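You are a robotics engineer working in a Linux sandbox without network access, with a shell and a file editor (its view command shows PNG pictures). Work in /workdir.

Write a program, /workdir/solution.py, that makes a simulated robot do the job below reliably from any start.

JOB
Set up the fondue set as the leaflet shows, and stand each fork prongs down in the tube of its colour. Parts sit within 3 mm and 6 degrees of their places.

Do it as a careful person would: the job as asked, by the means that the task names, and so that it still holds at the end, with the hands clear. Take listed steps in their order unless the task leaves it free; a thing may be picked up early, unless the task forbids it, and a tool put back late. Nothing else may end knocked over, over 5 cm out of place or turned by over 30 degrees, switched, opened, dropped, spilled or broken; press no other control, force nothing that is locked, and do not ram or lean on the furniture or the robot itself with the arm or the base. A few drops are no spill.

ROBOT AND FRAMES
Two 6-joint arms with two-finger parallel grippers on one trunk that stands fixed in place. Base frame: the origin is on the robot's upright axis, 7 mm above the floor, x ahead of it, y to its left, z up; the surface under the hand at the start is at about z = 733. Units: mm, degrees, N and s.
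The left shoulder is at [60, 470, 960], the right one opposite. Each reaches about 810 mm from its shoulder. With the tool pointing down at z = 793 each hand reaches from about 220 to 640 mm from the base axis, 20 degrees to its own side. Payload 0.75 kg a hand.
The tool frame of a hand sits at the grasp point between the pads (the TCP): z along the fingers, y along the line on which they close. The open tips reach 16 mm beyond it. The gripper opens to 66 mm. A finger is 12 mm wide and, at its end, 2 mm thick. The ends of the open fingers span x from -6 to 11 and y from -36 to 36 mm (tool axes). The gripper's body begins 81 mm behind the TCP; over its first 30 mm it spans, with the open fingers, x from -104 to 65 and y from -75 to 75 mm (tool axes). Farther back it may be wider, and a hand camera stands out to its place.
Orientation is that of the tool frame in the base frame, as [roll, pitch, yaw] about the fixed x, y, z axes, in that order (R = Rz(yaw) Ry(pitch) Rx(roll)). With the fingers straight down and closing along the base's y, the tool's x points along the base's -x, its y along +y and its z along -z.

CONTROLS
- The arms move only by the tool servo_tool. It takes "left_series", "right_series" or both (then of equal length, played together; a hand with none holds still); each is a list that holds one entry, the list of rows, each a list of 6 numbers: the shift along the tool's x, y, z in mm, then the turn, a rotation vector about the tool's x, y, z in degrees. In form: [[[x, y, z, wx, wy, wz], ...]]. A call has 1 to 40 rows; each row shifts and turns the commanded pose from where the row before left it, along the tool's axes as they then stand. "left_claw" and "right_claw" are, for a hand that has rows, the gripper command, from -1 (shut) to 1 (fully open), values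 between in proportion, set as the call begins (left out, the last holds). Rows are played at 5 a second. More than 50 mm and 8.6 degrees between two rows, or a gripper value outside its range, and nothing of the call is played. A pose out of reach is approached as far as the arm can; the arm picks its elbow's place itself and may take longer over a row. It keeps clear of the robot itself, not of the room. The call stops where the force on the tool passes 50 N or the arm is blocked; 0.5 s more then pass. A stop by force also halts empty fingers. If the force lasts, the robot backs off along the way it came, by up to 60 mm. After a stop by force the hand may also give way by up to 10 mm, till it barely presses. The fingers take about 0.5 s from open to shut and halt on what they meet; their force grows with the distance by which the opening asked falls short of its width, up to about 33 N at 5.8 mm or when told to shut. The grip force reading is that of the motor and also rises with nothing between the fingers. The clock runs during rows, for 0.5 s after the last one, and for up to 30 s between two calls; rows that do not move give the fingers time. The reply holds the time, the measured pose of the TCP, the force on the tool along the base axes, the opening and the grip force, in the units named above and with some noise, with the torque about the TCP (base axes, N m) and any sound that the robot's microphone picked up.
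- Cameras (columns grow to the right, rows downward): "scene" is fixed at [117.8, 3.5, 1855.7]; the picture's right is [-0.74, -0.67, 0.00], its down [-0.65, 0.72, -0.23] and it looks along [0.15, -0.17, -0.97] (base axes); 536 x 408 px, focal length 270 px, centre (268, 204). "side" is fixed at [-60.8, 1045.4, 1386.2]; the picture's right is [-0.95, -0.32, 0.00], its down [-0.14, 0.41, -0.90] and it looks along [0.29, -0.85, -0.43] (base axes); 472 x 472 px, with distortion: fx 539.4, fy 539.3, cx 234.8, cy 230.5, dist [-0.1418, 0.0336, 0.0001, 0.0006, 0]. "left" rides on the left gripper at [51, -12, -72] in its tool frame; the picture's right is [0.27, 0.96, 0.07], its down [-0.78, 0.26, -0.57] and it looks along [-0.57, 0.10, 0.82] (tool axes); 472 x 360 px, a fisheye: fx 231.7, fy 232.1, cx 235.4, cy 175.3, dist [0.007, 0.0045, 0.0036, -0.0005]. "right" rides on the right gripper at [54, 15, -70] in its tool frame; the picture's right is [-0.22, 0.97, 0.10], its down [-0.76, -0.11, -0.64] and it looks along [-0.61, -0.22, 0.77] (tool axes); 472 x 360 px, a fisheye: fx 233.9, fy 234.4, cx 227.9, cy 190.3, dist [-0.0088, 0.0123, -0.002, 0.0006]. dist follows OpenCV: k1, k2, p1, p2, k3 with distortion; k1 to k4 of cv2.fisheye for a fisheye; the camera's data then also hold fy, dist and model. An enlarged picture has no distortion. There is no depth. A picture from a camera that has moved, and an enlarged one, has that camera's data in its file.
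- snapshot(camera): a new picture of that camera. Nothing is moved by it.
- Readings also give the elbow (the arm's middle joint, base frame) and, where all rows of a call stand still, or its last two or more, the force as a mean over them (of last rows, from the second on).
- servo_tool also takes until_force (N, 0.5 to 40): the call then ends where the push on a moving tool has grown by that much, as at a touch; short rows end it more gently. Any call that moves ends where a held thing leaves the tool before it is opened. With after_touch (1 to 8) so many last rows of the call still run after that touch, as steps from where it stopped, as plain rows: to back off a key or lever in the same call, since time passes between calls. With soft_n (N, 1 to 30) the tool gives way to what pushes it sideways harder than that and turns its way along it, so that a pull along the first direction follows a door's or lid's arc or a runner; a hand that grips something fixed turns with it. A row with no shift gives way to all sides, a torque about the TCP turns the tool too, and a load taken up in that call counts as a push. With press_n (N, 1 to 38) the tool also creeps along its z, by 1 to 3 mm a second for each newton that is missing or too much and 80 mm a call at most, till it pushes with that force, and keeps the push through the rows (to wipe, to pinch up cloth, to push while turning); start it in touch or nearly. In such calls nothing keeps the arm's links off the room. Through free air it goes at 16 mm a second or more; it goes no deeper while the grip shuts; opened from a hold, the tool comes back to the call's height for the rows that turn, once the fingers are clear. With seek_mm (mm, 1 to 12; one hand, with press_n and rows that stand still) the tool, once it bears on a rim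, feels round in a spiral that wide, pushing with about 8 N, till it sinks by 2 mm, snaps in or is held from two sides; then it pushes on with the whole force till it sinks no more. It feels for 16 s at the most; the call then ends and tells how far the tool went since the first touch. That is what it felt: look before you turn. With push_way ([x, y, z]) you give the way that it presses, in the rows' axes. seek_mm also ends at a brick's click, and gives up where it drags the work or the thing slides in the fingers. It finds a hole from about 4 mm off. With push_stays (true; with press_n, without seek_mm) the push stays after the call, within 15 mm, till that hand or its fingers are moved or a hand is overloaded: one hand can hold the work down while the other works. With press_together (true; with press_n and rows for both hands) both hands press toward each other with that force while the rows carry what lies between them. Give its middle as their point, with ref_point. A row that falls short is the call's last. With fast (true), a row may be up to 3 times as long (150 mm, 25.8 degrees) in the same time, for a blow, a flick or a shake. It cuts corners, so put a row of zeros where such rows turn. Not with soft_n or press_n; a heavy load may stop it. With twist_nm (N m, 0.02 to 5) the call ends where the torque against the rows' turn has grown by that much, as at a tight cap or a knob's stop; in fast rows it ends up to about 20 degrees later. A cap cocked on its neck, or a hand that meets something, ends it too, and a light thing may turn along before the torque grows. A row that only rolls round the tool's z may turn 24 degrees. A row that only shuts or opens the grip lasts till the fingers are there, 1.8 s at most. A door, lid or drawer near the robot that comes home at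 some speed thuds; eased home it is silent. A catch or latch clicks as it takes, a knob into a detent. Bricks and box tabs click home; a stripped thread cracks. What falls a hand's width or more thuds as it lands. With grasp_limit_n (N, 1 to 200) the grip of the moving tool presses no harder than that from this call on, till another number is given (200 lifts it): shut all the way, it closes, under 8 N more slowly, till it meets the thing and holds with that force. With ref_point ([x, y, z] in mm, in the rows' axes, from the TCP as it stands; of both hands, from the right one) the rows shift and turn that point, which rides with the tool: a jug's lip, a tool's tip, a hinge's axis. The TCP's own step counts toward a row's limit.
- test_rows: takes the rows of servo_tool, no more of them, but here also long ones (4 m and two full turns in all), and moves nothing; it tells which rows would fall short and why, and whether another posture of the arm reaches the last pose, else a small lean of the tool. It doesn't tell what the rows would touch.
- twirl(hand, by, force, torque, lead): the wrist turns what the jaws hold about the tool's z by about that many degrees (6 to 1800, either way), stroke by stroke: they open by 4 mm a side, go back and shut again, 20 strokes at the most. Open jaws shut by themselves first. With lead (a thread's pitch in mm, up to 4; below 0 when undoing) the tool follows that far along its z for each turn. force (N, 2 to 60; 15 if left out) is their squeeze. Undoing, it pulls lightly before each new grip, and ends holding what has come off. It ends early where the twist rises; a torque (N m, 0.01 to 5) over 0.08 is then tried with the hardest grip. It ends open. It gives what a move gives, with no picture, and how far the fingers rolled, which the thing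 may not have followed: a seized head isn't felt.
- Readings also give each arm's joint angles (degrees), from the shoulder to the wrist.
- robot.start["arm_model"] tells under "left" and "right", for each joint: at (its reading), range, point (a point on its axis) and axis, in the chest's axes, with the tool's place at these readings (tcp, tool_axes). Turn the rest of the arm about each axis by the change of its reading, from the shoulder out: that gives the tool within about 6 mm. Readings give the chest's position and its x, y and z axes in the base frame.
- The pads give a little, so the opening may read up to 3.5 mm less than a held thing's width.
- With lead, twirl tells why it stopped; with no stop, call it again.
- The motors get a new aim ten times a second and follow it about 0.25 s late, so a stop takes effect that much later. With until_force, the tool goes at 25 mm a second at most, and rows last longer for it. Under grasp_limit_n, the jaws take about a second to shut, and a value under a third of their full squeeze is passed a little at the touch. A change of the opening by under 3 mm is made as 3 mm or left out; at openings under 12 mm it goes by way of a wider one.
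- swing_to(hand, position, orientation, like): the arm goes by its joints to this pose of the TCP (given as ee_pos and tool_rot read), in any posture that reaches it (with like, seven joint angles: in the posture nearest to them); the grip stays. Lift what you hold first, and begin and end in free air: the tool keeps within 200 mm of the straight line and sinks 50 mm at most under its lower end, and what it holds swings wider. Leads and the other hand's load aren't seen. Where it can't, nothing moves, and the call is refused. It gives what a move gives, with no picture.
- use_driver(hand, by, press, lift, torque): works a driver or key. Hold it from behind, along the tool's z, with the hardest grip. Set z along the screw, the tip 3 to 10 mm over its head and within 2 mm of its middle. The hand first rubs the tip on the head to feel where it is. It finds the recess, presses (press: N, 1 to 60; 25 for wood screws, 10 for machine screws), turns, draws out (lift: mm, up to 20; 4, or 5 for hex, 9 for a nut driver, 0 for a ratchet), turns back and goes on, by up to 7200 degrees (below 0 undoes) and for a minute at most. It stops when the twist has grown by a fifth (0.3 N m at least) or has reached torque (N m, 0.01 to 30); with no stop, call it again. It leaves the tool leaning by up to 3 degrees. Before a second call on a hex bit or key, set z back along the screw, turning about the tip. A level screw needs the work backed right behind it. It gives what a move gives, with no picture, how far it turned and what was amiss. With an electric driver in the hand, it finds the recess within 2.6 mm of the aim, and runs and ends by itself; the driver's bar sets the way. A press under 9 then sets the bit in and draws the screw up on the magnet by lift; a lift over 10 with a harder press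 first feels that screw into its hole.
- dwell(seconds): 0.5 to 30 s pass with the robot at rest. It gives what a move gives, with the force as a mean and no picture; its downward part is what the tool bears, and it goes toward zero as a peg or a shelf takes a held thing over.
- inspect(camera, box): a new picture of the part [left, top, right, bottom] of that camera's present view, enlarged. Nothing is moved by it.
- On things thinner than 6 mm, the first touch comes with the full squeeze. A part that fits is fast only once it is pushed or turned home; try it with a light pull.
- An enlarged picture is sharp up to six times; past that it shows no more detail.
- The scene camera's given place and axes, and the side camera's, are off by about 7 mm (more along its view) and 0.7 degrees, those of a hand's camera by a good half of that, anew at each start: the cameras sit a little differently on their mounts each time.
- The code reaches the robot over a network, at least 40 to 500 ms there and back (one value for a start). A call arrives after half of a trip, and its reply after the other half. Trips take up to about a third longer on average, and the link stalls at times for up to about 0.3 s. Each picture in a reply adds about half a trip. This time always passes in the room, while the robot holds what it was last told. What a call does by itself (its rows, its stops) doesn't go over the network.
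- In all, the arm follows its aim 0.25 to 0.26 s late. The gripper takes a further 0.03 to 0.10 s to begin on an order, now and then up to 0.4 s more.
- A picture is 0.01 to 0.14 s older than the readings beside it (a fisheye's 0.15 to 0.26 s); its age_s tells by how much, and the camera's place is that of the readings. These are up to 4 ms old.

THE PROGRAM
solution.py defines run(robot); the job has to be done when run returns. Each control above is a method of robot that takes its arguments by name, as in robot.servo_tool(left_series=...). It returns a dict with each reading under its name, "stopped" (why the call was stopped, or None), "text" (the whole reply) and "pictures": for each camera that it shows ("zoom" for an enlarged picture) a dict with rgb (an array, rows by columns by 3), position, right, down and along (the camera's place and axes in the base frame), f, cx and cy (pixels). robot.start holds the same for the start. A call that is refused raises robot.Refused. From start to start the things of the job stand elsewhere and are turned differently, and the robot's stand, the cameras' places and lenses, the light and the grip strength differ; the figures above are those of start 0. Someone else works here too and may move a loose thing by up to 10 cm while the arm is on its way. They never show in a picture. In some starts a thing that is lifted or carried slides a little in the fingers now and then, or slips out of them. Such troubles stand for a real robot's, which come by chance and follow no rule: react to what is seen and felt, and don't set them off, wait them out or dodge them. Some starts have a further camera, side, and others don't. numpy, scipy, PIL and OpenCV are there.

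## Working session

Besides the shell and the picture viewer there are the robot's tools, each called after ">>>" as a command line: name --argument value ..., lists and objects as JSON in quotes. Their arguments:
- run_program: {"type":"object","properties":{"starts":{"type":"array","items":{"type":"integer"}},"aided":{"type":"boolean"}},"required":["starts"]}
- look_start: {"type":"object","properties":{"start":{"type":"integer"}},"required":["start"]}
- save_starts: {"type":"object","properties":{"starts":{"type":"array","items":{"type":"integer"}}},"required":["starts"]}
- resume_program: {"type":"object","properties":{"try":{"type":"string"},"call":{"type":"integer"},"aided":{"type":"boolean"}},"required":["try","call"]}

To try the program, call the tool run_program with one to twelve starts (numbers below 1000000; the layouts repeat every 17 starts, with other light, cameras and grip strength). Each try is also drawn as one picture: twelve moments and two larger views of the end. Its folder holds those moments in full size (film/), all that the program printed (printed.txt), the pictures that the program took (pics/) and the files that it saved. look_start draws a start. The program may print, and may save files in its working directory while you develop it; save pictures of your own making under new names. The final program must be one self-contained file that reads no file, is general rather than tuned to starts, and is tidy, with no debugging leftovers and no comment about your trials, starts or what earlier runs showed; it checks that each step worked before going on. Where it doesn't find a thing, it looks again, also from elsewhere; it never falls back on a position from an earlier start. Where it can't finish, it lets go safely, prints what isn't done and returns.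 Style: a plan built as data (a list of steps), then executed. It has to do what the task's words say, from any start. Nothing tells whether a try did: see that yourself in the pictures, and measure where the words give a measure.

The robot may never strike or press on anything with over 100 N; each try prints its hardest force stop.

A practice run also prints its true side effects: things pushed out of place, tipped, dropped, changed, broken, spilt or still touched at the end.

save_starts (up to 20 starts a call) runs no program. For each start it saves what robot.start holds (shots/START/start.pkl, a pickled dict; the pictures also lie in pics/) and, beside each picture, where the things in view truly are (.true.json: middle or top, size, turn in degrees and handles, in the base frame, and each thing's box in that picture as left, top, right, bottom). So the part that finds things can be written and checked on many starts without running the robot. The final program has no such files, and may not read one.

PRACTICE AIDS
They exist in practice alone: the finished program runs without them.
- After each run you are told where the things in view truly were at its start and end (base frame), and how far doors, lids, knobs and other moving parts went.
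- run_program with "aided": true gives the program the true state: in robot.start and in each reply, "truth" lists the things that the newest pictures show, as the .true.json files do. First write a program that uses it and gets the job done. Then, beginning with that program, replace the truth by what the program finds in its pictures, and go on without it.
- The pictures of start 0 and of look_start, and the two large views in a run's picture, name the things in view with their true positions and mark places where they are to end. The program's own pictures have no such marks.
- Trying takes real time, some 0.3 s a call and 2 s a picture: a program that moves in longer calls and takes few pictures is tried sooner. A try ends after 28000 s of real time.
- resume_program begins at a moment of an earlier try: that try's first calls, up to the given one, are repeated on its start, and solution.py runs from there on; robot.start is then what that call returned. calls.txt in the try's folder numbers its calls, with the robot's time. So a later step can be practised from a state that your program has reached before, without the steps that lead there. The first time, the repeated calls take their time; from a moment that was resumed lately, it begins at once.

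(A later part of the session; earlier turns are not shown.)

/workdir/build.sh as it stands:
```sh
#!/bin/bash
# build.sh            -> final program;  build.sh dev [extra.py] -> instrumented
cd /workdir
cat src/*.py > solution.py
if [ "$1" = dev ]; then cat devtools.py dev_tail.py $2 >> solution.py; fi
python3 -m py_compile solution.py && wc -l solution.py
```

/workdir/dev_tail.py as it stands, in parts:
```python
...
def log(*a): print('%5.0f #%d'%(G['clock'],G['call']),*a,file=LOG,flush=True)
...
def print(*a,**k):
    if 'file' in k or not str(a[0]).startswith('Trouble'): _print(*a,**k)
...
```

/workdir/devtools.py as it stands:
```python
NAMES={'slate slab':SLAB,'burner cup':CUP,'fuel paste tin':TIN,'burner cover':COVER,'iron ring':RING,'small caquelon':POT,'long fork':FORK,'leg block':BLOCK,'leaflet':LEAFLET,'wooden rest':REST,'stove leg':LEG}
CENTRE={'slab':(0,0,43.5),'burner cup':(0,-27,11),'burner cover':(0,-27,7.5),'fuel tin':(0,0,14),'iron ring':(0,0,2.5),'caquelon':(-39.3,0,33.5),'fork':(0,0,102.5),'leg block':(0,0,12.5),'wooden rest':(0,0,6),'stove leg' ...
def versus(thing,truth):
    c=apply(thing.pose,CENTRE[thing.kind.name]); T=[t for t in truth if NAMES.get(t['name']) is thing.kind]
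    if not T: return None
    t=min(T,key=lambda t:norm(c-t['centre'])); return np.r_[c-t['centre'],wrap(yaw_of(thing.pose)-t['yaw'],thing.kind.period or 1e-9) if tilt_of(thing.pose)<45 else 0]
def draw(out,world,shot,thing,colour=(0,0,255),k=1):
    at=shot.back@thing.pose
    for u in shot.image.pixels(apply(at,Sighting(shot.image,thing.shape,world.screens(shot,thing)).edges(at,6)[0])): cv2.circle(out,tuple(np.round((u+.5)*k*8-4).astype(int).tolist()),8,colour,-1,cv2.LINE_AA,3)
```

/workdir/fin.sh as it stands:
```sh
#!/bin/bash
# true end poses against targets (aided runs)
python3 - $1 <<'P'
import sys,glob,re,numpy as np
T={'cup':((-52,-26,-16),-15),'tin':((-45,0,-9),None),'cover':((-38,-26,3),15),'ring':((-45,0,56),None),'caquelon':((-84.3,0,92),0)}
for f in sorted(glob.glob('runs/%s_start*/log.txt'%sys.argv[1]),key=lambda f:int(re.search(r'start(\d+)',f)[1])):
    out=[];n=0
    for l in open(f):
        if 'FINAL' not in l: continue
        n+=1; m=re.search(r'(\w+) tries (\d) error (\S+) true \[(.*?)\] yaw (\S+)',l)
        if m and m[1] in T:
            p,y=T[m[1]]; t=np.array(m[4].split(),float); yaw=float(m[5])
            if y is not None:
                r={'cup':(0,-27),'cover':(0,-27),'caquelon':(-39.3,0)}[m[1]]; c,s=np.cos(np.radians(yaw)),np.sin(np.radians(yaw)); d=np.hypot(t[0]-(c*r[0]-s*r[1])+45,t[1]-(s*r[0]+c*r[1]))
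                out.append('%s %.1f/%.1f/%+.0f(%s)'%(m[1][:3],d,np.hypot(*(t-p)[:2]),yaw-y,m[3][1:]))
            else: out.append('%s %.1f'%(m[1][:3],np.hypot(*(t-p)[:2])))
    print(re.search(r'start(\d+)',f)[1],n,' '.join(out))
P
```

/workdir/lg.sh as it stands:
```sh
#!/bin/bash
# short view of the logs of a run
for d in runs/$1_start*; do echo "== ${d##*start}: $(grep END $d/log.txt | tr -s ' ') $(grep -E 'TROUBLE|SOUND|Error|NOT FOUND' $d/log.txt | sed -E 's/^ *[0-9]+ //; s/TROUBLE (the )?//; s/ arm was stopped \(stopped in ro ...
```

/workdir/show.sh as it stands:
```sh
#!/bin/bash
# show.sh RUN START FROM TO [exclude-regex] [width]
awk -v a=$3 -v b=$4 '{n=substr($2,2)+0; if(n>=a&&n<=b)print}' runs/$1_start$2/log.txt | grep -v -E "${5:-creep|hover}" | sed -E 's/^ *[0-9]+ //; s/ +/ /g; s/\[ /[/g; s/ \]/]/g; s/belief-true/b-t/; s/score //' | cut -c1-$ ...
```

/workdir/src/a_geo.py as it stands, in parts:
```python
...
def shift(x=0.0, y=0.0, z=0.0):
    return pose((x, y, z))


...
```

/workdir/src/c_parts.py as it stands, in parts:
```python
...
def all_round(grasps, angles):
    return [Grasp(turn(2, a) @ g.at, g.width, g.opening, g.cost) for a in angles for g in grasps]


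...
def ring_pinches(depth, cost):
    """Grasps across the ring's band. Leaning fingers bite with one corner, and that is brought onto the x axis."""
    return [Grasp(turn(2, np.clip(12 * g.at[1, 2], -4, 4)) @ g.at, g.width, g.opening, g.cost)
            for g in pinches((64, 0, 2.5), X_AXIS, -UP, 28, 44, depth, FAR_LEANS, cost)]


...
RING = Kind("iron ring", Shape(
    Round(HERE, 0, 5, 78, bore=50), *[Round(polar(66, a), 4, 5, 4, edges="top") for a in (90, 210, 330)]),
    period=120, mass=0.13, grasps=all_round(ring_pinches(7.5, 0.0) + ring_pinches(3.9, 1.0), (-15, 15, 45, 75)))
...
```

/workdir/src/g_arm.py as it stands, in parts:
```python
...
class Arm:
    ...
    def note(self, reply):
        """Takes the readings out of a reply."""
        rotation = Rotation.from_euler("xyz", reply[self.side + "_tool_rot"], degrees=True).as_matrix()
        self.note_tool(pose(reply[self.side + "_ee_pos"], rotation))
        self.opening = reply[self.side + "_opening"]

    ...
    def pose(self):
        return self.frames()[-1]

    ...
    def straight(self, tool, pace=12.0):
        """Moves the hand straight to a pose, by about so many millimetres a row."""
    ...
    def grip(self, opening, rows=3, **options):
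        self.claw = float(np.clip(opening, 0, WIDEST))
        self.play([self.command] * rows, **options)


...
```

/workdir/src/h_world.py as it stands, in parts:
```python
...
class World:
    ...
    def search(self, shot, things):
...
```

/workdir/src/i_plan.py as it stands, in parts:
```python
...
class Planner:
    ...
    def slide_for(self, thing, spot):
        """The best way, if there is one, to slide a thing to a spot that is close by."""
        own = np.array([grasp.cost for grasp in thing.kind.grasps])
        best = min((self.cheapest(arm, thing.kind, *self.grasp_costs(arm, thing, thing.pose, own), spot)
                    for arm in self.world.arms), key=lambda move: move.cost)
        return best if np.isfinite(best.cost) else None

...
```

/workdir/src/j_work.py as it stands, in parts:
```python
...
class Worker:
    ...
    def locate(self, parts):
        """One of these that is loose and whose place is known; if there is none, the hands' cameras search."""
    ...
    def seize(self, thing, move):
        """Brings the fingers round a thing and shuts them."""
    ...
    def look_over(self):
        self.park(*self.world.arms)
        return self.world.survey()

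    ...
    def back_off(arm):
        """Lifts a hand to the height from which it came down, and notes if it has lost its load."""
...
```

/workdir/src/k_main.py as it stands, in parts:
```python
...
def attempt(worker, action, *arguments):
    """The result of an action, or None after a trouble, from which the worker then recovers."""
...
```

>>> run_program --starts '[37,38,39,40,41,45,46,47,48,49,50,51]' --aided true

```text
start 37: the program ran to its end; ended at 1539 s after 1047 calls; force stops 0; side effects: none; picture: runs/036_start37/film.png
truly, at the start (base frame, mm): slate slab middle [547.0, -91.0, 776.0], turned 177.0 degrees; burner cup middle [296.0, -63.0, 743.0], turned 179.0 degrees; fuel paste tin middle [285.0, -183.0, 746.0], turned -112.0 degrees; burner cover middle [326.0, 72.0, 740.0], turned 14.0 degrees; stove leg middle [269.0, -297.0, 782.0], turned 29.0 degrees; stove leg middle [276.0, -338.0, 782.0], turned 55.0 degrees; stove leg middle [283.0, -379.0, 782.0], turned -73.0 degrees; iron ring middle [542.0, 241.0, 747.0], turned -71.0 degrees; small caquelon middle [504.0, -301.0, 766.0], turned -160.0 degrees; long fork middle [246.0, 277.0, 738.0], turned -93.0 degrees; long fork middle [316.0, 297.0, 738.0], turned 88.0 degrees; long fork middle [403.0, 296.0, 738.0], turned 83.0 degrees; long fork middle [349.0, 297.0, 738.0], turned -95.0 degrees; leg block middle [276.0, -338.0, 745.0], turned -81.0 degrees; wooden rest middle [538.0, 238.0, 738.0], turned -92.0 degrees; leaflet middle [812.0, -42.0, 865.0], turned -91.0 degrees
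truly, at the end (base frame, mm): slate slab middle [548.0, -91.0, 776.0], turned 177.0 degrees; burner cup middle [602.0, -68.0, 760.0], turned 162.0 degrees; fuel paste tin middle [594.0, -93.0, 767.0], turned 33.0 degrees; burner cover middle [588.0, -66.0, 779.0], turned -169.0 degrees; stove leg middle [652.0, -64.0, 794.0], turned 137.0 degrees; stove leg middle [537.0, -57.0, 794.0], turned -108.0 degrees; stove leg middle [589.0, -160.0, 794.0], turned 148.0 degrees; iron ring middle [593.0, -93.0, 832.0], turned -64.0 degrees; small caquelon middle [633.0, -96.0, 868.0], turned 177.0 degrees; long fork middle [432.0, -152.0, 852.0], turned 145.0 degrees; long fork middle [440.0, -19.0, 852.0], turned -177.0 degrees; long fork middle [437.0, -103.0, 852.0], turned 160.0 degrees; long fork middle [437.0, -58.0, 852.0], turned 175.0 degrees
The fondue set is set up.

start 38: the program ran to its end; ended at 1443 s after 1026 calls; force stops 0; side effects: none; picture: runs/036_start38/film.png
truly, at the start (base frame, mm): slate slab middle [515.0, -206.0, 775.0], turned -113.0 degrees; burner cup middle [334.0, -193.0, 742.0], turned 149.0 degrees; fuel paste tin middle [317.0, -328.0, 745.0], turned 64.0 degrees; burner cover middle [349.0, -19.0, 739.0], turned -15.0 degrees; stove leg middle [300.0, -448.0, 781.0], turned -49.0 degrees; stove leg middle [292.0, -489.0, 781.0], turned -78.0 degrees; stove leg middle [285.0, -531.0, 781.0], turned -134.0 degrees; iron ring middle [561.0, 109.0, 746.0], turned 67.0 degrees; small caquelon middle [488.0, -586.0, 765.0], turned 29.0 degrees; long fork middle [483.0, 188.0, 737.0], turned -111.0 degrees; long fork middle [441.0, 163.0, 737.0], turned -110.0 degrees; long fork middle [382.0, 157.0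, 737.0], turned -104.0 degrees; long fork middle [331.0, 144.0, 737.0], turned -100.0 degrees; leg block middle [292.0, -489.0, 744.0], turned -100.0 degrees; wooden rest middle [562.0, 105.0, 737.0], turned -124.0 degrees
truly, at the end (base frame, mm): slate slab middle [516.0, -205.0, 775.0], turned -113.0 degrees; burner cup middle [514.0, -146.0, 759.0], turned -131.0 degrees; fuel paste tin middle [534.0, -162.0, 766.0], turned -19.0 degrees; burner cover middle [508.0, -159.0, 778.0], turned -98.0 degrees; stove leg middle [481.0, -204.0, 793.0], turned 83.0 degrees; stove leg middle [525.0, -98.0, 793.0], turned 156.0 degrees; stove leg middle [595.0, -190.0, 793.0], turned 73.0 degrees; iron ring middle [534.0, -164.0, 831.0], turned 7.0 degrees; small caquelon middle [549.0, -127.0, 867.0], turned -113.0 degrees; long fork middle [530.0, -338.0, 851.0], turned -99.0 degrees; long fork middle [409.0, -286.0, 851.0], turned 137.0 degrees; long fork middle [493.0, -318.0, 851.0], turned 128.0 degrees; long fork middle [454.0, -302.0, 851.0], turned 142.0 degrees; leg block middle [291.0, -489.0, 744.0], turned -100.0 degrees
The fondue set is set up.

start 39: the program ran to its end; ended at 2043 s after 1125 calls; force stops 0; side effects: none; picture: runs/036_start39/film.png
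truly, at the start (base frame, mm): slate slab middle [527.0, -100.0, 776.0], turned -85.0 degrees; burner cup middle [293.0, -116.0, 744.0], turned 173.0 degrees; fuel paste tin middle [357.0, -267.0, 747.0], turned -21.0 degrees; burner cover middle [324.0, 44.0, 740.0], turned 166.0 degrees; stove leg middle [356.0, -345.0, 782.0], turned -82.0 degrees; stove leg middle [327.0, -375.0, 782.0], turned -135.0 degrees; stove leg middle [298.0, -406.0, 782.0], turned -68.0 degrees; iron ring middle [562.0, 226.0, 747.0], turned -21.0 degrees; small caquelon middle [534.0, -416.0, 766.0], turned 102.0 degrees; long fork middle [428.0, 275.0, 739.0], turned -84.0 degrees; long fork middle [323.0, 244.0, 739.0], turned -100.0 degrees; long fork middle [369.0, 289.0, 739.0], turned -96.0 degrees; long fork middle [263.0, 251.0, 739.0], turned -107.0 degrees; wooden rest middle [559.0, 224.0, 739.0], turned -62.0 degrees; leg block middle [327.0, -375.0, 745.0], turned -133.0 degrees
truly, at the end (base frame, mm): slate slab middle [529.0, -99.0, 776.0], turned -86.0 degrees; burner cup middle [499.0, -48.0, 761.0], turned -103.0 degrees; fuel paste tin middle [526.0, -53.0, 768.0], turned 33.0 degrees; burner cover middle [500.0, -62.0, 779.0], turned -71.0 degrees; stove leg middle [496.0, -113.0, 794.0], turned -52.0 degrees; stove leg middle [489.0, 1.0, 794.0], turned -177.0 degrees; stove leg middle [591.0, -49.0, 794.0], turned -152.0 degrees; iron ring middle [526.0, -53.0, 832.0], turned 154.0 degrees; small caquelon middle [523.0, -15.0, 868.0], turned -85.0 degrees; long fork middle [603.0, -200.0, 852.0], turned -99.0 degrees; long fork middle [471.0, -215.0, 852.0], turned -70.0 degrees; long fork middle [564.0, -208.0, 852.0], turned -82.0 degrees; long fork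 middle [516.0, -206.0, 852.0], turned -85.0 degrees
The fondue set is set up.

start 40: the program ran to its end; ended at 1630 s after 1136 calls; force stops 0; side effects: none; picture: runs/036_start40/film.png
truly, at the start (base frame, mm): slate slab middle [547.0, -30.0, 781.0], turned -83.0 degrees; burner cup middle [344.0, -82.0, 749.0], turned 34.0 degrees; fuel paste tin middle [441.0, -241.0, 752.0], turned -77.0 degrees; burner cover middle [313.0, 98.0, 745.0], turned 12.0 degrees; stove leg middle [455.0, -372.0, 787.0], turned -111.0 degrees; stove leg middle [464.0, -413.0, 787.0], turned 32.0 degrees; stove leg middle [473.0, -454.0, 787.0], turned -16.0 degrees; iron ring middle [604.0, 241.0, 752.0], turned 108.0 degrees; small caquelon middle [628.0, -323.0, 771.0], turned -5.0 degrees; long fork middle [381.0, 231.0, 744.0], turned -90.0 degrees; long fork middle [338.0, 303.0, 744.0], turned 94.0 degrees; long fork middle [305.0, 322.0, 744.0], turned 93.0 degrees; long fork middle [438.0, 260.0, 744.0], turned -90.0 degrees
truly, at the end (base frame, mm): slate slab middle [547.0, -30.0, 781.0], turned -83.0 degrees; burner cup middle [514.0, 18.0, 766.0], turned -99.0 degrees; fuel paste tin middle [541.0, 15.0, 773.0], turned -8.0 degrees; burner cover middle [516.0, 4.0, 784.0], turned -65.0 degrees; stove leg middle [607.0, 23.0, 799.0], turned -32.0 degrees; stove leg middle [501.0, 67.0, 799.0], turned 148.0 degrees; stove leg middle [516.0, -46.0, 799.0], turned -64.0 degrees; iron ring middle [542.0, 14.0, 837.0], turned 37.0 degrees; small caquelon middle [537.0, 53.0, 873.0], turned -83.0 degrees; long fork middle [621.0, -132.0, 857.0], turned 171.0 degrees; long fork middle [495.0, -150.0, 857.0], turned -69.0 degrees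; long fork middle [587.0, -142.0, 857.0], turned 158.0 degrees; long fork middle [541.0, -139.0, 857.0], turned -86.0 degrees
The fondue set is set up.

start 41: the program ran to its end; ended at 1716 s after 1122 calls; force stops 0; side effects: none; picture: runs/036_start41/film.png
truly, at the start (base frame, mm): slate slab middle [634.0, -161.0, 782.0], turned -107.0 degrees; burner cup middle [452.0, -151.0, 750.0], turned -100.0 degrees; fuel paste tin middle [441.0, -282.0, 753.0], turned -127.0 degrees; burner cover middle [443.0, -8.0, 746.0], turned 160.0 degrees; stove leg middle [404.0, -379.0, 788.0], turned -172.0 degrees; stove leg middle [421.0, -418.0, 788.0], turned -131.0 degrees; stove leg middle [438.0, -456.0, 788.0], turned -89.0 degrees; iron ring middle [656.0, 147.0, 753.0], turned 92.0 degrees; small caquelon middle [594.0, -505.0, 772.0], turned 93.0 degrees; long fork middle [456.0, 189.0, 745.0], turned -103.0 degrees; long fork middle [500.0, 160.0, 745.0], turned -94.0 degrees; long fork middle [534.0, 99.0, 745.0], turned -92.0 degrees; long fork middle [412.0, 184.0, 745.0], turned -91.0 degrees; leg block middle [421.0, -418.0, 751.0], turned -67.0 degrees; wooden rest middle [654.0, 151.0, 745.0], turned -106.0 degrees
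truly, at the end (base frame, mm): slate slab middle [634.0, -161.0, 782.0], turned -107.0 degrees; burner cup middle [626.0, -103.0, 767.0], turned -122.0 degrees; fuel paste tin middle [648.0, -117.0, 774.0], turned -69.0 degrees; burner cover middle [620.0, -117.0, 785.0], turned -92.0 degrees; stove leg middle [711.0, -138.0, 800.0], turned -93.0 degrees; stove leg middle [633.0, -53.0, 800.0], turned -52.0 degrees; stove leg middle [599.0, -162.0, 800.0], turned -9.0 degrees; iron ring middle [648.0, -118.0, 838.0], turned 13.0 degrees; small caquelon middle [660.0, -80.0, 874.0], turned -107.0 degrees; long fork middle [668.0, -290.0, 858.0], turned -122.0 degrees; long fork middle [542.0, -245.0, 858.0], turned 133.0 degrees; long fork middle [621.0, -273.0, 858.0], turned -105.0 degrees; long fork middle [583.0, -266.0, 858.0], turned 134.0 degrees
The fondue set is set up.

start 45: the program ran to its end; ended at 2029 s after 1308 calls; force stops 4, the hardest at 50 N; side effects: none; picture: runs/036_start45/film.png
truly, at the start (base frame, mm): slate slab middle [603.0, -80.0, 782.0], turned -89.0 degrees; burner cup middle [427.0, -173.0, 749.0], turned 102.0 degrees; fuel paste tin middle [283.0, -184.0, 752.0], turned -94.0 degrees; burner cover middle [373.0, -43.0, 746.0], turned -12.0 degrees; stove leg middle [371.0, -355.0, 788.0], turned -54.0 degrees; stove leg middle [389.0, -393.0, 788.0], turned 44.0 degrees; stove leg middle [408.0, -430.0, 788.0], turned 103.0 degrees; iron ring middle [548.0, 250.0, 753.0], turned -65.0 degrees; small caquelon middle [583.0, -382.0, 772.0], turned 50.0 degrees; long fork middle [366.0, 249.0, 744.0], turned -98.0 degrees; long fork middle [268.0, 284.0, 744.0], turned 96.0 degrees; long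 fork middle [309.0, 263.0, 744.0], turned -81.0 degrees; long fork middle [422.0, 274.0, 744.0], turned 93.0 degrees; wooden rest middle [551.0, 252.0, 744.0], turned -85.0 degrees; leg block middle [389.0, -393.0, 751.0], turned -64.0 degrees
truly, at the end (base frame, mm): slate slab middle [603.0, -80.0, 782.0], turned -89.0 degrees; burner cup middle [575.0, -29.0, 766.0], turned -105.0 degrees; fuel paste tin middle [601.0, -36.0, 773.0], turned 72.0 degrees; burner cover middle [575.0, -42.0, 785.0], turned -74.0 degrees; stove leg middle [569.0, 22.0, 800.0], turned 46.0 degrees; stove leg middle [570.0, -94.0, 800.0], turned 151.0 degrees; stove leg middle [669.0, -34.0, 800.0], turned 46.0 degrees; iron ring middle [602.0, -36.0, 838.0], turned 151.0 degrees; small caquelon middle [603.0, 4.0, 874.0], turned -90.0 degrees; long fork middle [669.0, -197.0, 857.0], turned 164.0 degrees; long fork middle [537.0, -188.0, 858.0], turned 148.0 degrees; long fork middle [626.0, -191.0, 858.0], turned -104.0 degrees; long fork middle [581.0, -192.0, 858.0], turned -89.0 degrees
The fondue set is set up.

start 46: the program ran to its end; ended at 1595 s after 1017 calls; force stops 0; side effects: none; picture: runs/036_start46/film.png
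truly, at the start (base frame, mm): slate slab middle [593.0, -117.0, 782.0], turned -89.0 degrees; burner cup middle [368.0, -137.0, 749.0], turned 144.0 degrees; fuel paste tin middle [352.0, -282.0, 752.0], turned 106.0 degrees; burner cover middle [357.0, 0.0, 746.0], turned -82.0 degrees; stove leg middle [389.0, -476.0, 788.0], turned -102.0 degrees; stove leg middle [363.0, -509.0, 788.0], turned -85.0 degrees; stove leg middle [336.0, -542.0, 788.0], turned -9.0 degrees; iron ring middle [547.0, 158.0, 753.0], turned 125.0 degrees; small caquelon middle [565.0, -406.0, 772.0], turned -179.0 degrees; long fork middle [360.0, 208.0, 744.0], turned -94.0 degrees; long fork middle [407.0, 202.0, 744.0], turned -89.0 degrees; long fork middle [325.0, 198.0, 744.0], turned -89.0 degrees; long fork middle [445.0, 208.0, 744.0], turned -93.0 degrees; wooden rest middle [547.0, 160.0, 744.0], turned -78.0 degrees; leg block middle [363.0, -509.0, 751.0], turned -128.0 degrees
truly, at the end (base frame, mm): slate slab middle [593.0, -117.0, 782.0], turned -89.0 degrees; burner cup middle [566.0, -66.0, 766.0], turned -105.0 degrees; fuel paste tin middle [592.0, -73.0, 773.0], turned -104.0 degrees; burner cover middle [566.0, -80.0, 785.0], turned -74.0 degrees; stove leg middle [561.0, -130.0, 800.0], turned -12.0 degrees; stove leg middle [557.0, -15.0, 800.0], turned -179.0 degrees; stove leg middle [658.0, -71.0, 800.0], turned -74.0 degrees; iron ring middle [656.0, 167.0, 748.0], turned 172.0 degrees; small caquelon middle [565.0, -406.0, 772.0], turned -179.0 degrees; long fork middle [666.0, -228.0, 858.0], turned -101.0 degrees; long fork middle [527.0, -226.0, 858.0], turned 133.0 degrees; long fork middle [617.0, -228.0, 858.0], turned -102.0 degrees; long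 fork middle [574.0, -230.0, 858.0], turned 137.0 degrees; leg block middle [362.0, -510.0, 751.0], turned -128.0 degrees
Not done: set the iron ring on the legs; set the caquelon on the ring.

start 47: the program ran to its end; ended at 1598 s after 1038 calls; force stops 0; side effects: none; picture: runs/036_start47/film.png
truly, at the start (base frame, mm): slate slab middle [582.0, -120.0, 777.0], turned -106.0 degrees; burner cup middle [412.0, -115.0, 745.0], turned 169.0 degrees; fuel paste tin middle [368.0, -243.0, 748.0], turned -42.0 degrees; burner cover middle [393.0, 47.0, 741.0], turned -18.0 degrees; stove leg middle [395.0, -330.0, 783.0], turned 54.0 degrees; stove leg middle [396.0, -372.0, 783.0], turned -57.0 degrees; stove leg middle [397.0, -414.0, 783.0], turned -91.0 degrees; iron ring middle [646.0, 162.0, 748.0], turned -82.0 degrees; small caquelon middle [557.0, -469.0, 767.0], turned 16.0 degrees; long fork middle [406.0, 301.0, 740.0], turned -105.0 degrees; long fork middle [529.0, 265.0, 740.0], turned 86.0 degrees; long fork middle [473.0, 239.0, 740.0], turned 77.0 degrees; long fork middle [362.0, 266.0, 740.0], turned -94.0 degrees; leg block middle [396.0, -372.0, 746.0], turned -89.0 degrees; wooden rest middle [644.0, 161.0, 740.0], turned -93.0 degrees
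truly, at the end (base frame, mm): slate slab middle [582.0, -120.0, 777.0], turned -106.0 degrees; burner cup middle [571.0, -63.0, 762.0], turned -122.0 degrees; fuel paste tin middle [593.0, -78.0, 769.0], turned 22.0 degrees; burner cover middle [566.0, -78.0, 780.0], turned -91.0 degrees; stove leg middle [658.0, -95.0, 795.0], turned 114.0 degrees; stove leg middle [578.0, -13.0, 795.0], turned 17.0 degrees; stove leg middle [547.0, -122.0, 795.0], turned 11.0 degrees; iron ring middle [595.0, -77.0, 833.0], turned -106.0 degrees; small caquelon middle [606.0, -40.0, 869.0], turned -106.0 degrees; long fork middle [619.0, -247.0, 853.0], turned -92.0 degrees; long fork middle [483.0, -206.0, 853.0], turned 133.0 degrees; long fork middle [577.0, -234.0, 853.0], turned -91.0 degrees; long fork middle [531.0, -218.0, 853.0], turned -92.0 degrees
The fondue set is set up.

start 48: the program ran to its end; ended at 1824 s after 1147 calls; force stops 0; side effects: none; picture: runs/036_start48/film.png
truly, at the start (base frame, mm): slate slab middle [538.0, -55.0, 783.0], turned -168.0 degrees; burner cup middle [604.0, -226.0, 751.0], turned 100.0 degrees; fuel paste tin middle [336.0, -102.0, 754.0], turned 27.0 degrees; burner cover middle [277.0, 15.0, 747.0], turned 6.0 degrees; stove leg middle [353.0, -265.0, 789.0], turned -135.0 degrees; stove leg middle [345.0, -307.0, 789.0], turned -33.0 degrees; stove leg middle [338.0, -348.0, 789.0], turned 62.0 degrees; iron ring middle [502.0, 176.0, 754.0], turned -84.0 degrees; small caquelon middle [610.0, -434.0, 773.0], turned 125.0 degrees; long fork middle [301.0, 237.0, 746.0], turned -102.0 degrees; long fork middle [392.0, 216.0, 746.0], turned -85.0 degrees; long fork middle [338.0, 117.0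, 746.0], turned -95.0 degrees; long fork middle [216.0, 209.0, 746.0], turned -93.0 degrees; leg block middle [345.0, -307.0, 752.0], turned -100.0 degrees; wooden rest middle [498.0, 179.0, 746.0], turned -92.0 degrees; leaflet middle [805.0, -82.0, 873.0], turned -88.0 degrees
truly, at the end (base frame, mm): slate slab middle [538.0, -55.0, 783.0], turned -168.0 degrees; burner cup middle [585.0, -19.0, 768.0], turned 177.0 degrees; fuel paste tin middle [583.0, -45.0, 775.0], turned 54.0 degrees; burner cover middle [570.0, -22.0, 786.0], turned -153.0 degrees; stove leg middle [519.0, -25.0, 801.0], turned 175.0 degrees; stove leg middle [596.0, -111.0, 801.0], turned -104.0 degrees; stove leg middle [632.0, -2.0, 801.0], turned -50.0 degrees; iron ring middle [582.0, -47.0, 839.0], turned 72.0 degrees; small caquelon middle [622.0, -38.0, 875.0], turned -168.0 degrees; long fork middle [445.0, -140.0, 859.0], turned -60.0 degrees; long fork middle [410.0, -16.0, 859.0], turned -169.0 degrees; long fork middle [439.0, -97.0, 859.0], turned -60.0 degrees; long fork middle [419.0, -57.0, 859.0], turned 176.0 degrees
The fondue set is set up.

start 49: the program ran to its end; ended at 1551 s after 1155 calls; force stops 0; side effects: none; picture: runs/036_start49/film.png
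truly, at the start (base frame, mm): slate slab middle [555.0, -44.0, 776.0], turned -91.0 degrees; burner cup middle [342.0, 144.0, 743.0], turned 178.0 degrees; fuel paste tin middle [376.0, -204.0, 746.0], turned 168.0 degrees; burner cover middle [417.0, -18.0, 740.0], turned 172.0 degrees; stove leg middle [404.0, -339.0, 782.0], turned 23.0 degrees; stove leg middle [407.0, -381.0, 782.0], turned 87.0 degrees; stove leg middle [409.0, -422.0, 782.0], turned 108.0 degrees; iron ring middle [571.0, 290.0, 747.0], turned 135.0 degrees; small caquelon middle [603.0, -342.0, 766.0], turned -116.0 degrees; long fork middle [278.0, 357.0, 739.0], turned 98.0 degrees; long fork middle [430.0, 370.0, 739.0], turned 89.0 degrees; long fork middle [390.0, 303.0, 739.0], turned 100.0 degrees; long fork middle [359.0, 326.0, 739.0], turned 99.0 degrees; leg block middle [407.0, -381.0, 745.0], turned -87.0 degrees
truly, at the end (base frame, mm): slate slab middle [555.0, -44.0, 776.0], turned -91.0 degrees; burner cup middle [529.0, 9.0, 760.0], turned -106.0 degrees; fuel paste tin middle [556.0, 1.0, 767.0], turned -132.0 degrees; burner cover middle [529.0, -6.0, 779.0], turned -76.0 degrees; stove leg middle [622.0, 0.0, 794.0], turned 138.0 degrees; stove leg middle [523.0, 59.0, 794.0], turned -162.0 degrees; stove leg middle [522.0, -55.0, 794.0], turned 63.0 degrees; iron ring middle [555.0, 3.0, 832.0], turned 149.0 degrees; small caquelon middle [556.0, 40.0, 868.0], turned -91.0 degrees; long fork middle [619.0, -156.0, 852.0], turned -102.0 degrees; long fork middle [489.0, -160.0, 852.0], turned 146.0 degrees; long fork middle [575.0, -155.0, 852.0], turned -88.0 degrees; long fork middle [527.0, -154.0, 852.0], turned -90.0 degrees
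Not done: stand a leg in its socket.

start 50: the program ran to its end; ended at 1721 s after 1050 calls; force stops 0; side effects: none; picture: runs/036_start50/film.png
truly, at the start (base frame, mm): slate slab middle [549.0, -128.0, 781.0], turned -108.0 degrees; burner cup middle [362.0, -114.0, 749.0], turned -102.0 degrees; fuel paste tin middle [321.0, -301.0, 752.0], turned -157.0 degrees; burner cover middle [378.0, 32.0, 745.0], turned 105.0 degrees; stove leg middle [336.0, -377.0, 787.0], turned -7.0 degrees; stove leg middle [332.0, -419.0, 787.0], turned 129.0 degrees; stove leg middle [327.0, -461.0, 787.0], turned -21.0 degrees; iron ring middle [617.0, 174.0, 752.0], turned 95.0 degrees; small caquelon middle [554.0, -388.0, 771.0], turned -28.0 degrees; long fork middle [319.0, 203.0, 744.0], turned 83.0 degrees; long fork middle [350.0, 212.0, 744.0], turned -95.0 degrees; long fork middle [419.0, 212.0, 744.0], turned -85.0 degrees; long fork middle [471.0, 154.0, 744.0], turned 84.0 degrees; leg block middle [332.0, -419.0, 750.0], turned -96.0 degrees
truly, at the end (base frame, mm): slate slab middle [549.0, -128.0, 781.0], turned -108.0 degrees; burner cup middle [540.0, -71.0, 766.0], turned -125.0 degrees; fuel paste tin middle [563.0, -86.0, 773.0], turned -101.0 degrees; burner cover middle [536.0, -84.0, 784.0], turned -93.0 degrees; stove leg middle [514.0, -129.0, 799.0], turned -20.0 degrees; stove leg middle [549.0, -20.0, 799.0], turned -1.0 degrees; stove leg middle [626.0, -106.0, 799.0], turned -168.0 degrees; iron ring middle [392.0, 31.0, 740.0], turned 54.0 degrees; small caquelon middle [554.0, -388.0, 771.0], turned -28.0 degrees; long fork middle [572.0, -255.0, 857.0], turned -90.0 degrees; long fork middle [452.0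, -213.0, 857.0], turned 147.0 degrees; long fork middle [533.0, -239.0, 857.0], turned 136.0 degrees; long fork middle [496.0, -233.0, 857.0], turned 133.0 degrees; leg block middle [330.0, -419.0, 750.0], turned -95.0 degrees
Not done: set the iron ring on the legs; set the caquelon on the ring.

start 51: the program ran to its end; ended at 1670 s after 955 calls; force stops 0; side effects: none; picture: runs/036_start51/film.png
truly, at the start (base frame, mm): slate slab middle [469.0, -141.0, 777.0], turned 60.0 degrees; burner cup middle [236.0, -132.0, 744.0], turned -96.0 degrees; fuel paste tin middle [240.0, -341.0, 747.0], turned -70.0 degrees; burner cover middle [274.0, 34.0, 741.0], turned 176.0 degrees; stove leg middle [264.0, -453.0, 783.0], turned -73.0 degrees; stove leg middle [243.0, -489.0, 783.0], turned 43.0 degrees; stove leg middle [222.0, -525.0, 783.0], turned 84.0 degrees; iron ring middle [460.0, 202.0, 748.0], turned 83.0 degrees; small caquelon middle [485.0, -463.0, 767.0], turned -136.0 degrees; long fork middle [279.0, 237.0, 739.0], turned -88.0 degrees; long fork middle [228.0, 217.0, 739.0], turned -88.0 degrees; long fork middle [347.0, 163.0, 739.0], turned -92.0 degrees; long fork middle [311.0, 220.0, 739.0], turned -95.0 degrees; wooden rest middle [464.0, 202.0, 739.0], turned -111.0 degrees; leg block middle [243.0, -489.0, 746.0], turned -120.0 degrees
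truly, at the end (base frame, mm): slate slab middle [469.0, -141.0, 777.0], turned 60.0 degrees; burner cup middle [465.0, -199.0, 761.0], turned 44.0 degrees; fuel paste tin middle [447.0, -179.0, 768.0], turned -11.0 degrees; burner cover middle [472.0, -186.0, 780.0], turned 75.0 degrees; stove leg middle [446.0, -246.0, 795.0], turned -103.0 degrees; stove leg middle [389.0, -147.0, 795.0], turned 117.0 degrees; stove leg middle [503.0, -147.0, 795.0], turned 5.0 degrees; iron ring middle [446.0, -179.0, 833.0], turned -60.0 degrees; small caquelon middle [426.0, -214.0, 869.0], turned 60.0 degrees; long fork middle [473.0, -13.0, 853.0], turned 177.0 degrees; long fork middle [582.0, -79.0, 853.0], turned 166.0 degrees; long fork middle [508.0, -29.0, 853.0], turned 165.0 degrees; long fork middle [548.0, -54.0, 853.0], turned 104.0 degrees; leg block middle [241.0, -489.0, 746.0], turned -121.0 degrees
The fondue set is set up.
```

```bash
cd /workdir; ./lg.sh 036 8; ./fin.sh 036 | sed -E 's/\([.0-9]+\)//g'
```

```text
== 37:  1538 #1047 END real 1554 #200 left stop 28 slip;
    tin 0.47 cov 0.60 caq 0.54  offers+5
== 38:  1441 #1026 END real 1436 
    cov 0.50  offers+0
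== 39:  2036 #1125 END real 1813 
     offers+4
== 40:  1628 #1136 END real 1562 #612 caquelon isn't where it was;
     offers+1
== 41:  1713 #1122 END real 1609 #507 left stop 12 arm was blocked; the commanded pose is now;
     offers+1
== 45:  2026 #1308 END real 1861 #255 stove leg isn't where it was;#270 stove leg isn't where it was;#344 stove leg isn't where it was;#359 stove leg isn't where it was;#460 stove leg isn't where it was;#475 stove leg isn't where it was;#819 right stop 3 force;#821 right stop 7 force;
   bloc 8.5/2.2; bloc 6.8/2.3; bloc 24.4/0.1;  caq 1.25  offers+2
== 46:  1594 #1017 END real 1445 #429 left stop 12 slip;#452 left stop 12 slip;#482 left stop 11 slip;#506 left stop 12 slip;#532 left stop 11 slip;#559 left stop 10 slip;#572 find wooden rest NOT FOUND;#576 blue fork isn't where it was;
   cup* 0.1/1.2; rest 3.6/3.5; rest 6.5/6.6; rest 12.8/3.7; rest 3.3/0.7; red 24.1/8.1; yell 29.9/10.1; blue 18.4/6.2;   offers+-2
== 47:  1596 #1038 END real 1467 #962 red fork isn't where it was;
    cov 0.72 cov 0.74  offers+0
== 48:  1818 #1147 END real 1773 
    gre 0.46 blu 0.66  offers+8
== 49:  1550 #1155 END real 1527 
    caq 0.70  offers+1
== 50:  1718 #1050 END real 1469 #492 right stop 9 slip;#525 right stop 11 slip;#556 right stop 11 slip;#589 right stop 11 slip;#620 right stop 12 slip;#649 right stop 11 slip;
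   yell 47.4/24.7; yell 14.5/2.6; yell 6.2/2.2;   offers+0
== 51:  1664 #955 END real 1592 
     offers+3
37 12 cup 0.8/0.7/+0 tin 1.1 cov 0.9/1.3/-1 rin 0.4 caq 0.9/0.9/+0
38 12 cup 0.8/1.9/-3 tin 1.6 cov 1.4/1.4/+0 rin 0.5 caq 0.4/0.4/+0
39 12 cup 0.6/1.1/-2 tin 1.1 cov 0.9/0.9/+0 rin 1.1 caq 0.6/0.1/+1
40 12 cup 1.2/0.9/-1 tin 0.6 cov 1.2/0.8/+3 rin 0.8 caq 0.7/0.7/+0
41 12 cup 1.9/1.8/+0 tin 1.3 cov 0.2/0.3/+0 rin 0.8 caq 1.4/1.4/+0
45 12 cup 1.5/1.2/-1 tin 1.6 cov 1.3/1.4/+0 rin 1.0 caq 0.9/1.5/-1
46 10 cup 1.0/0.5/-1 tin 1.0 cov 0.6/0.6/+0
47 12 cup 0.7/0.4/-1 tin 1.9 cov 2.2/2.2/+0 rin 0.6 caq 1.3/1.3/+0
48 12 cup 1.7/1.6/+0 tin 1.2 cov 0.5/0.4/+0 rin 1.3 caq 1.6/1.6/+0
49 12 cup 1.0/1.0/+0 tin 0.2 cov 0.8/0.9/+0 rin 2.2 caq 0.6/0.6/+0
50 10 cup 1.5/0.6/-2 tin 0.8 cov 0.2/0.2/+0
51 12 cup 0.5/0.5/-1 tin 1.1 cov 1.1/1.0/+0 rin 1.1 caq 0.8/0.8/+0
```

```bash
cd /workdir && ./show.sh 036 46 412 455 'survey|creep|hover|REGAIN' 150; ./show.sh 036 46 456 560 . 1; grep -h "MOVE iron" runs/036_start46/log.txt runs/036_start50/log.txt | cut -c7-70
```

```text
#416 MOVE iron ring left cost 10.9 grasp 169 [390.5 2.5 740.5] real 657
#417 travel left err [-0.9 -0.7 -0.2] q [-36 41 76 -8 53 37] open 43.9
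#419 pic 103 iron ring 0.79 len 724 d [0.1 -0.1 0.7 0.1 0. 0.1] 
#419 iron ring tilt 0.1 true [-275.8 -41.2 14.5] yaw -146 tilt 0 b-t [-1.3 0.6 -0.5]
#424 pic 104 iron ring 0.80 len 293 d [-0.3 0.3 -0.1 -0. -0. 0.1] 
#424 pic 105 iron ring 0.81 len 120 d [0. 0. -0. 0. -0. 0.] 
#424 iron ring tilt 0.1 true [-275.8 -41.2 14.5] yaw -146 tilt 0 b-t [-1.4 0.6 -0.6]
#426 sink [-0.3 0.4 -1.3]
#427 grip 0 -> 26.0 33.1
#428 STOPPED [-4.4, 1.6, 0.1] [35.8, 41.2, 0.0, 75.3, 6.8, 53.5, -36.9] 0.0
#429 TROUBLE the left arm was stopped (stopped in row 12 (left hand): the held thing left the tool; the commanded pose is now the measured one)
#430 grip 12.0 -> 12.0 0.1
#440 find iron ring (array([573. , 176.8, 752.9]), 0, 'true [-291.4 -20.9 14.5] yaw -138 tilt 0 b-t [-0.9 1.6 -0.8]')
#440 MOVE iron ring left cost 12.0 grasp 168 [390.5 2.5 740.8] real 685
#441 travel left err [-0.4 0.6 1.2] q [-32 38 86 -20 36 43] open 43.9
#443 pic 107 iron ring 0.84 len 400 d [-0.3 -0.2 0.3 0. 0. 0.1] 
#443 iron ring tilt 0.1 true [-291.4 -20.9 14.5] yaw -138 tilt 0 b-t [-0.8 1.5 -0.5]
#447 pic 108 iron ring 0.82 len 311 d [0.1 0.2 0.1 0. 0. 0.] 
#447 iron ring tilt 0.1 true [-291.4 -20.9 14.5] yaw -138 tilt 0 b-t [-0.9 1.5 -0.5]
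#449 sink [-0.5 -0. -0.1]
#450 grip 0 -> 26.0 32.5
#451 STOPPED [-0.7, -0.2, 0.3] [31.9, 38.7, 0.0, 85.6, 20.5, 35.1, -44.3] 0.0
#452 TROUBLE the left arm was stopped (stopped in row 12 (left hand): the held thing left the tool; the commanded pose is now the measured one)
#453 grip 12.0 -> 12.0 0.1
#416 MOVE iron ring left cost 10.9 grasp 169 [390.5   2.5 740.5]
#440 MOVE iron ring left cost 12.0 grasp 168 [390.5   2.5 740.8]
#463 MOVE iron ring left cost 11.5 grasp 40 [390.5 -47.5 740.8] 
#494 MOVE iron ring left cost 12.6 grasp 123 [390.5 -47.5 740.8]
#517 MOVE iron ring left cost 12.8 grasp 118 [360.5 -97.5 741. ]
#543 MOVE iron ring left cost 14.7 grasp 173 [375.5 -72.5 741. ]
#445 MOVE iron ring left cost 11.7 grasp 161 [367.3 -12.6 740.5]
#475 MOVE iron ring right cost 3.2 grasp 113 final real 748
#505 MOVE iron ring right cost 3.6 grasp 29 final real 778
#539 MOVE iron ring right cost 3.8 grasp 69 final real 815
#569 MOVE iron ring right cost 3.5 grasp 30 final real 850
#603 MOVE iron ring right cost 3.8 grasp 112 final real 886
#633 MOVE iron ring right cost 4.2 grasp 35 final real 918
```

```bash
cd /workdir && ./show.sh 036 50 474 526 'survey|creep|hover|REGAIN|pic' 170
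```

```text
#474 iron ring tilt 0.1 true [-55.7 -210.5 2.5] yaw 168 tilt 0 b-t [-0.3 -0.3 -0.7]
#475 MOVE iron ring right cost 3.2 grasp 113 final real 748
#476 travel right err [2.4 1.3 -2.5] q [46 39 88 35 55 -102] open 43.7
#478 iron ring tilt 0.0 true [-55.7 -210.5 2.5] yaw 168 tilt 0 b-t [0. -0.1 -0.6]
#483 iron ring tilt 0.1 true [-55.7 -210.5 2.5] yaw 168 tilt 0 b-t [0.1 -0.1 -0.5]
#489 sink [1.9 1.6 2.]
#490 grip 0 -> 25.9 23.3
#491 STOPPED [1.6, 3.5, 2.8] [-50.3, -16.3, 0.0, 103.7, -2.0, 94.1, -0.4] 38.0 [4.8, 3.2, 0.2] [46.4, 39.1, 0.0, 87.9, 34.9, 54.5, -102.9] 0.0
#492 TROUBLE the right arm was stopped (stopped in row 9 (right hand): the held thing left the tool; the commanded pose is now the measured one)
#493 grip 12.0 -> 12.0 0.0
#505 find iron ring (array([380.1, -5.8, 740.6]), 0, 'true [-67.3 -200.6 2.5] yaw 165 tilt 0 b-t [0.8 0.2 -0.5]')
#505 MOVE iron ring right cost 3.6 grasp 29 final real 778
#507 travel right err [0.7 -1.4 -0.1] q [56 35 96 -33 33 -111] open 44.0
#510 iron ring tilt 0.0 true [-67.3 -200.6 2.5] yaw 165 tilt 0 b-t [0.8 0.3 -0.5]
#516 iron ring tilt 0.1 true [-67.3 -200.6 2.5] yaw 165 tilt 0 b-t [0.8 0.3 -0.5]
#522 sink [0.8 -0.1 2.2]
#523 grip 0 -> 25.9 23.2
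#524 STOPPED [2.1, 2.5, 3.3] [-50.3, -16.3, 0.0, 103.7, -2.0, 94.1, -0.4] 38.0 [0.8, 2.9, 0.3] [56.6, 35.9, 0.0, 96.1, -34.6, 30.8, -109.0] 0.0
#525 TROUBLE the right arm was stopped (stopped in row 11 (right hand): the held thing left the tool; the commanded pose is now the measured one)
#526 grip 12.0 -> 12.0 0.0
```

```bash
cd /workdir && cat > t_ring.py <<'E'
import glob,re,sys
L=(-56, -47, -38, -27, -14, 0, 14, 27, 38, 47, 56)
for f in sorted(glob.glob('runs/%s_start*/log.txt'%sys.argv[1])):
    out=[];cur=None
    for l in open(f):
        if 'MOVE' in l:
            cur=None
            if 'iron' in l:
                g=int(re.search(r'grasp (\d+)',l)[1]); cur=dict(t='%s%s%d'%(l.split()[5][0],'DS'[g%44>=22],abs(L[g%11])),st=0,tilts=[]); out.append(cur)
        elif cur:
            if ' sink ' in l and cur['st']==0: cur['z']=float(l.split()[-1].strip('[]') or l.split()[-2])
            if 'grip 0 ->' in l: cur['st']=1; cur['F']=float(l.split()[-1])
            elif ' grip ' in l: cur['st']=2
            if cur['st']==1 and 'iron ring tilt' in l and not cur['tilts']: cur['tilts'].append(re.search(r'tilt (\S+)',l)[1])
            if 'left the tool' in l: cur['tilts'].append('SLIP')
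    print(f[5:8],f[14:-8],'%.0fN'%max([c.get('F',0) for c in out]+[0]),' '.join('%s/%+.0f:%s'%(c['t'],c.get('z',9),','.join(c['tilts'])) for c in out))
E
python3 t_ring.py '03[246]'
```

```text
032 18 25N lS14/-1:0.8 rS27/+2:2.1
032 20 33N lS0/-0:2.4 rS38/+1:3.7,SLIP rS38/+2:2.7
032 21 33N lS27/+0:0.8 rS0/+1:0.9
032 25 33N lS0/-0:2.8 rS38/+2:2.3
032 27 33N lS38/-0:0.1 rS38/+3:1.7
032 28 26N lS0/+1:0.3 rS38/+1:1.7
032 29 33N lS14/-1:14.6 rS38/+2:1.0
032 30 32N lS38/-0:1.7 rS38/+2:2.3
032 31 24N lS14/-0:0.1 rS38/+2:1.2
032 32 29N lS14/-1:0.4 rS27/+1:0.1
032 33 31N lS27/-0:0.2 rS27/+2:SLIP rS27/+2:SLIP rS27/+2:0.8
032 34 33N lS0/-1:4.2 rS14/+1:1.8
034 19 33N lS14/-0:8.3 rS38/+1:0.8
034 22 33N lS14/-0:0.6 rS27/+2:SLIP rS27/+2:0.2
034 23 33N lS47/-1:2.0
034 24 33N lS38/-0:1.2 rS38/+2:2.1
034 25 33N lS0/+0:3.3 rS14/+2:0.1
034 26 26N lS38/+1:1.6 rS14/+1:3.2
034 27 33N lS38/-2:0.3 rS38/+9: rS38/+2:2.0
034 28 26N lS0/-1:0.2 rS38/+1:2.4
034 35 33N lS0/-1:1.0 rS38/+2:4.7
034 36 22N lS14/+0:0.1 rS38/+2:0.2
036 37 33N lS0/+0:0.1 rS38/+2:0.5
036 38 33N lS27/+2:0.4 rS14/+2:2.9
036 39 33N lS0/-1:2.5 rS27/+2:4.0
036 40 23N lS38/+1:3.2
036 41 32N lS38/+0:0.3 rS38/+2:0.5
036 45 33N lS0/+1:1.5 rS38/+1:1.8
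036 46 33N lS14/-1:SLIP lS27/-0:SLIP lS27/-0:SLIP lS38/-0:SLIP lS38/+0:SLIP lS38/+1:SLIP
036 47 23N lS38/-2:0.1 rS38/+3:0.2
036 48 30N lS14/-0:1.7 rS38/+2:2.5
036 49 25N lS38/-1:0.8
036 50 23N lS27/-1:0.8 rS27/+2:SLIP rS27/+2:SLIP rS27/+2:SLIP rS38/+2:SLIP rS38/+2:SLIP rS38/+2:SLIP
036 51 33N lS0/-1:0.3 rS14/+2:0.2
```

```bash
cd /workdir && cat > x_ring.py <<'E'
def set_grasps(depth,leans):
    global FAR_LEANS
    FAR_LEANS=leans; RING.grasps=all_round(ring_pinches(depth,0.0),(-15,15,45,75)); RING.grips=np.array([g.at for g in RING.grasps])
def experiment(robot):
    k=Worker(robot); w=k.world
    for _ in range(3):
        if attempt(k,k.prepare): break
    def tr(arm):
        robot.snapshot(camera=arm.side); t=[t for t in G['truth'] if t['name']=='iron ring']
        return '%d/%d/%.1f'%(t[0]['centre'][2]-w.table.pose[2,3],t[0]['tilt'],arm.opening) if t else '?'
    def trial(depth,lean,force):
        set_grasps(depth,(-lean,lean)); m=k.planner.slide_for(k.locate([w.ring]),None)
        if not m: log('RES',depth,lean,force,'none'); return
        a=m.arm; a.grip(44,1,grasp_limit_n=force); k.seize(w.ring,m); p=a.hand.pose; out=[tr(a)]; F=G['reply'].get(a.side+'_grip_force')
        try:
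            for z in (6,14,24,40): a.straight(shift(z=z)@p,4); out.append(tr(a))
            a.note(robot.dwell(seconds=30)); out.append(tr(a)); a.straight(shift(z=2)@p,6)
        except Trouble: out.append('SLIP')
        log('RES',a.side,depth,lean,force,F,*out); a.grip(44); k.back_off(a); k.look_over()
    for t in ((7.5,38,200),(11,38,200),(7.5,14,200),(7.5,38,12),(5.5,27,200),(3.9,14,14),(3.9,14,200)): attempt(k,trial,*t)
E
./build.sh dev x_ring.py
```

```text
2482 solution.py
```

>>> run_program --starts '[46,50]' --aided true

```text
start 46: the program ran to its end; ended at 495 s after 298 calls; force stops 0; side effects: none; picture: runs/037_start46/film.png
truly, at the start (base frame, mm): slate slab middle [593.0, -117.0, 782.0], turned -89.0 degrees; burner cup middle [368.0, -137.0, 749.0], turned 144.0 degrees; fuel paste tin middle [352.0, -282.0, 752.0], turned 106.0 degrees; burner cover middle [357.0, 0.0, 746.0], turned -82.0 degrees; stove leg middle [389.0, -476.0, 788.0], turned -102.0 degrees; stove leg middle [363.0, -509.0, 788.0], turned -85.0 degrees; stove leg middle [336.0, -542.0, 788.0], turned -9.0 degrees; iron ring middle [547.0, 158.0, 753.0], turned 125.0 degrees; small caquelon middle [565.0, -406.0, 772.0], turned -179.0 degrees; long fork middle [360.0, 208.0, 744.0], turned -94.0 degrees; long fork middle [407.0, 202.0, 744.0], turned -89.0 degrees; long fork middle [325.0, 198.0, 744.0], turned -89.0 degrees; long fork middle [445.0, 208.0, 744.0], turned -93.0 degrees; wooden rest middle [547.0, 160.0, 744.0], turned -78.0 degrees; leg block middle [363.0, -509.0, 751.0], turned -128.0 degrees
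truly, at the end (base frame, mm): slate slab middle [593.0, -117.0, 782.0], turned -89.0 degrees; burner cup middle [368.0, -137.0, 749.0], turned 144.0 degrees; fuel paste tin middle [352.0, -282.0, 752.0], turned 106.0 degrees; burner cover middle [357.0, 0.0, 746.0], turned -82.0 degrees; stove leg middle [389.0, -476.0, 788.0], turned -102.0 degrees; stove leg middle [363.0, -509.0, 788.0], turned -85.0 degrees; stove leg middle [336.0, -542.0, 788.0], turned -9.0 degrees; iron ring middle [634.0, 213.0, 749.0], turned 162.0 degrees; small caquelon middle [565.0, -406.0, 772.0], turned -179.0 degrees; long fork middle [360.0, 208.0, 744.0], turned -94.0 degrees; long fork middle [407.0, 202.0, 744.0], turned -89.0 degrees; long fork middle [325.0, 198.0, 744.0], turned -89.0 degrees; long fork middle [445.0, 208.0, 744.0], turned -93.0 degrees; leg block middle [363.0, -509.0, 751.0], turned -128.0 degrees

start 50: the program ran to its end; ended at 611 s after 324 calls; force stops 0; side effects: none; picture: runs/037_start50/film.png
truly, at the start (base frame, mm): slate slab middle [549.0, -128.0, 781.0], turned -108.0 degrees; burner cup middle [362.0, -114.0, 749.0], turned -102.0 degrees; fuel paste tin middle [321.0, -301.0, 752.0], turned -157.0 degrees; burner cover middle [378.0, 32.0, 745.0], turned 105.0 degrees; stove leg middle [336.0, -377.0, 787.0], turned -7.0 degrees; stove leg middle [332.0, -419.0, 787.0], turned 129.0 degrees; stove leg middle [327.0, -461.0, 787.0], turned -21.0 degrees; iron ring middle [617.0, 174.0, 752.0], turned 95.0 degrees; small caquelon middle [554.0, -388.0, 771.0], turned -28.0 degrees; long fork middle [319.0, 203.0, 744.0], turned 83.0 degrees; long fork middle [350.0, 212.0, 744.0], turned -95.0 degrees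; long fork middle [419.0, 212.0, 744.0], turned -85.0 degrees; long fork middle [471.0, 154.0, 744.0], turned 84.0 degrees; leg block middle [332.0, -419.0, 750.0], turned -96.0 degrees
truly, at the end (base frame, mm): slate slab middle [549.0, -128.0, 781.0], turned -108.0 degrees; burner cup middle [362.0, -114.0, 749.0], turned -102.0 degrees; fuel paste tin middle [321.0, -301.0, 752.0], turned -157.0 degrees; burner cover middle [378.0, 32.0, 745.0], turned 105.0 degrees; stove leg middle [336.0, -377.0, 787.0], turned -7.0 degrees; stove leg middle [332.0, -419.0, 787.0], turned 129.0 degrees; stove leg middle [327.0, -461.0, 787.0], turned -21.0 degrees; iron ring middle [630.0, 200.0, 752.0], turned 115.0 degrees; small caquelon middle [554.0, -388.0, 771.0], turned -28.0 degrees; long fork middle [319.0, 203.0, 744.0], turned 83.0 degrees; long fork middle [350.0, 212.0, 744.0], turned -95.0 degrees; long fork middle [419.0, 212.0, 744.0], turned -85.0 degrees; long fork middle [471.0, 154.0, 744.0], turned 84.0 degrees; leg block middle [332.0, -419.0, 750.0], turned -96.0 degrees
```

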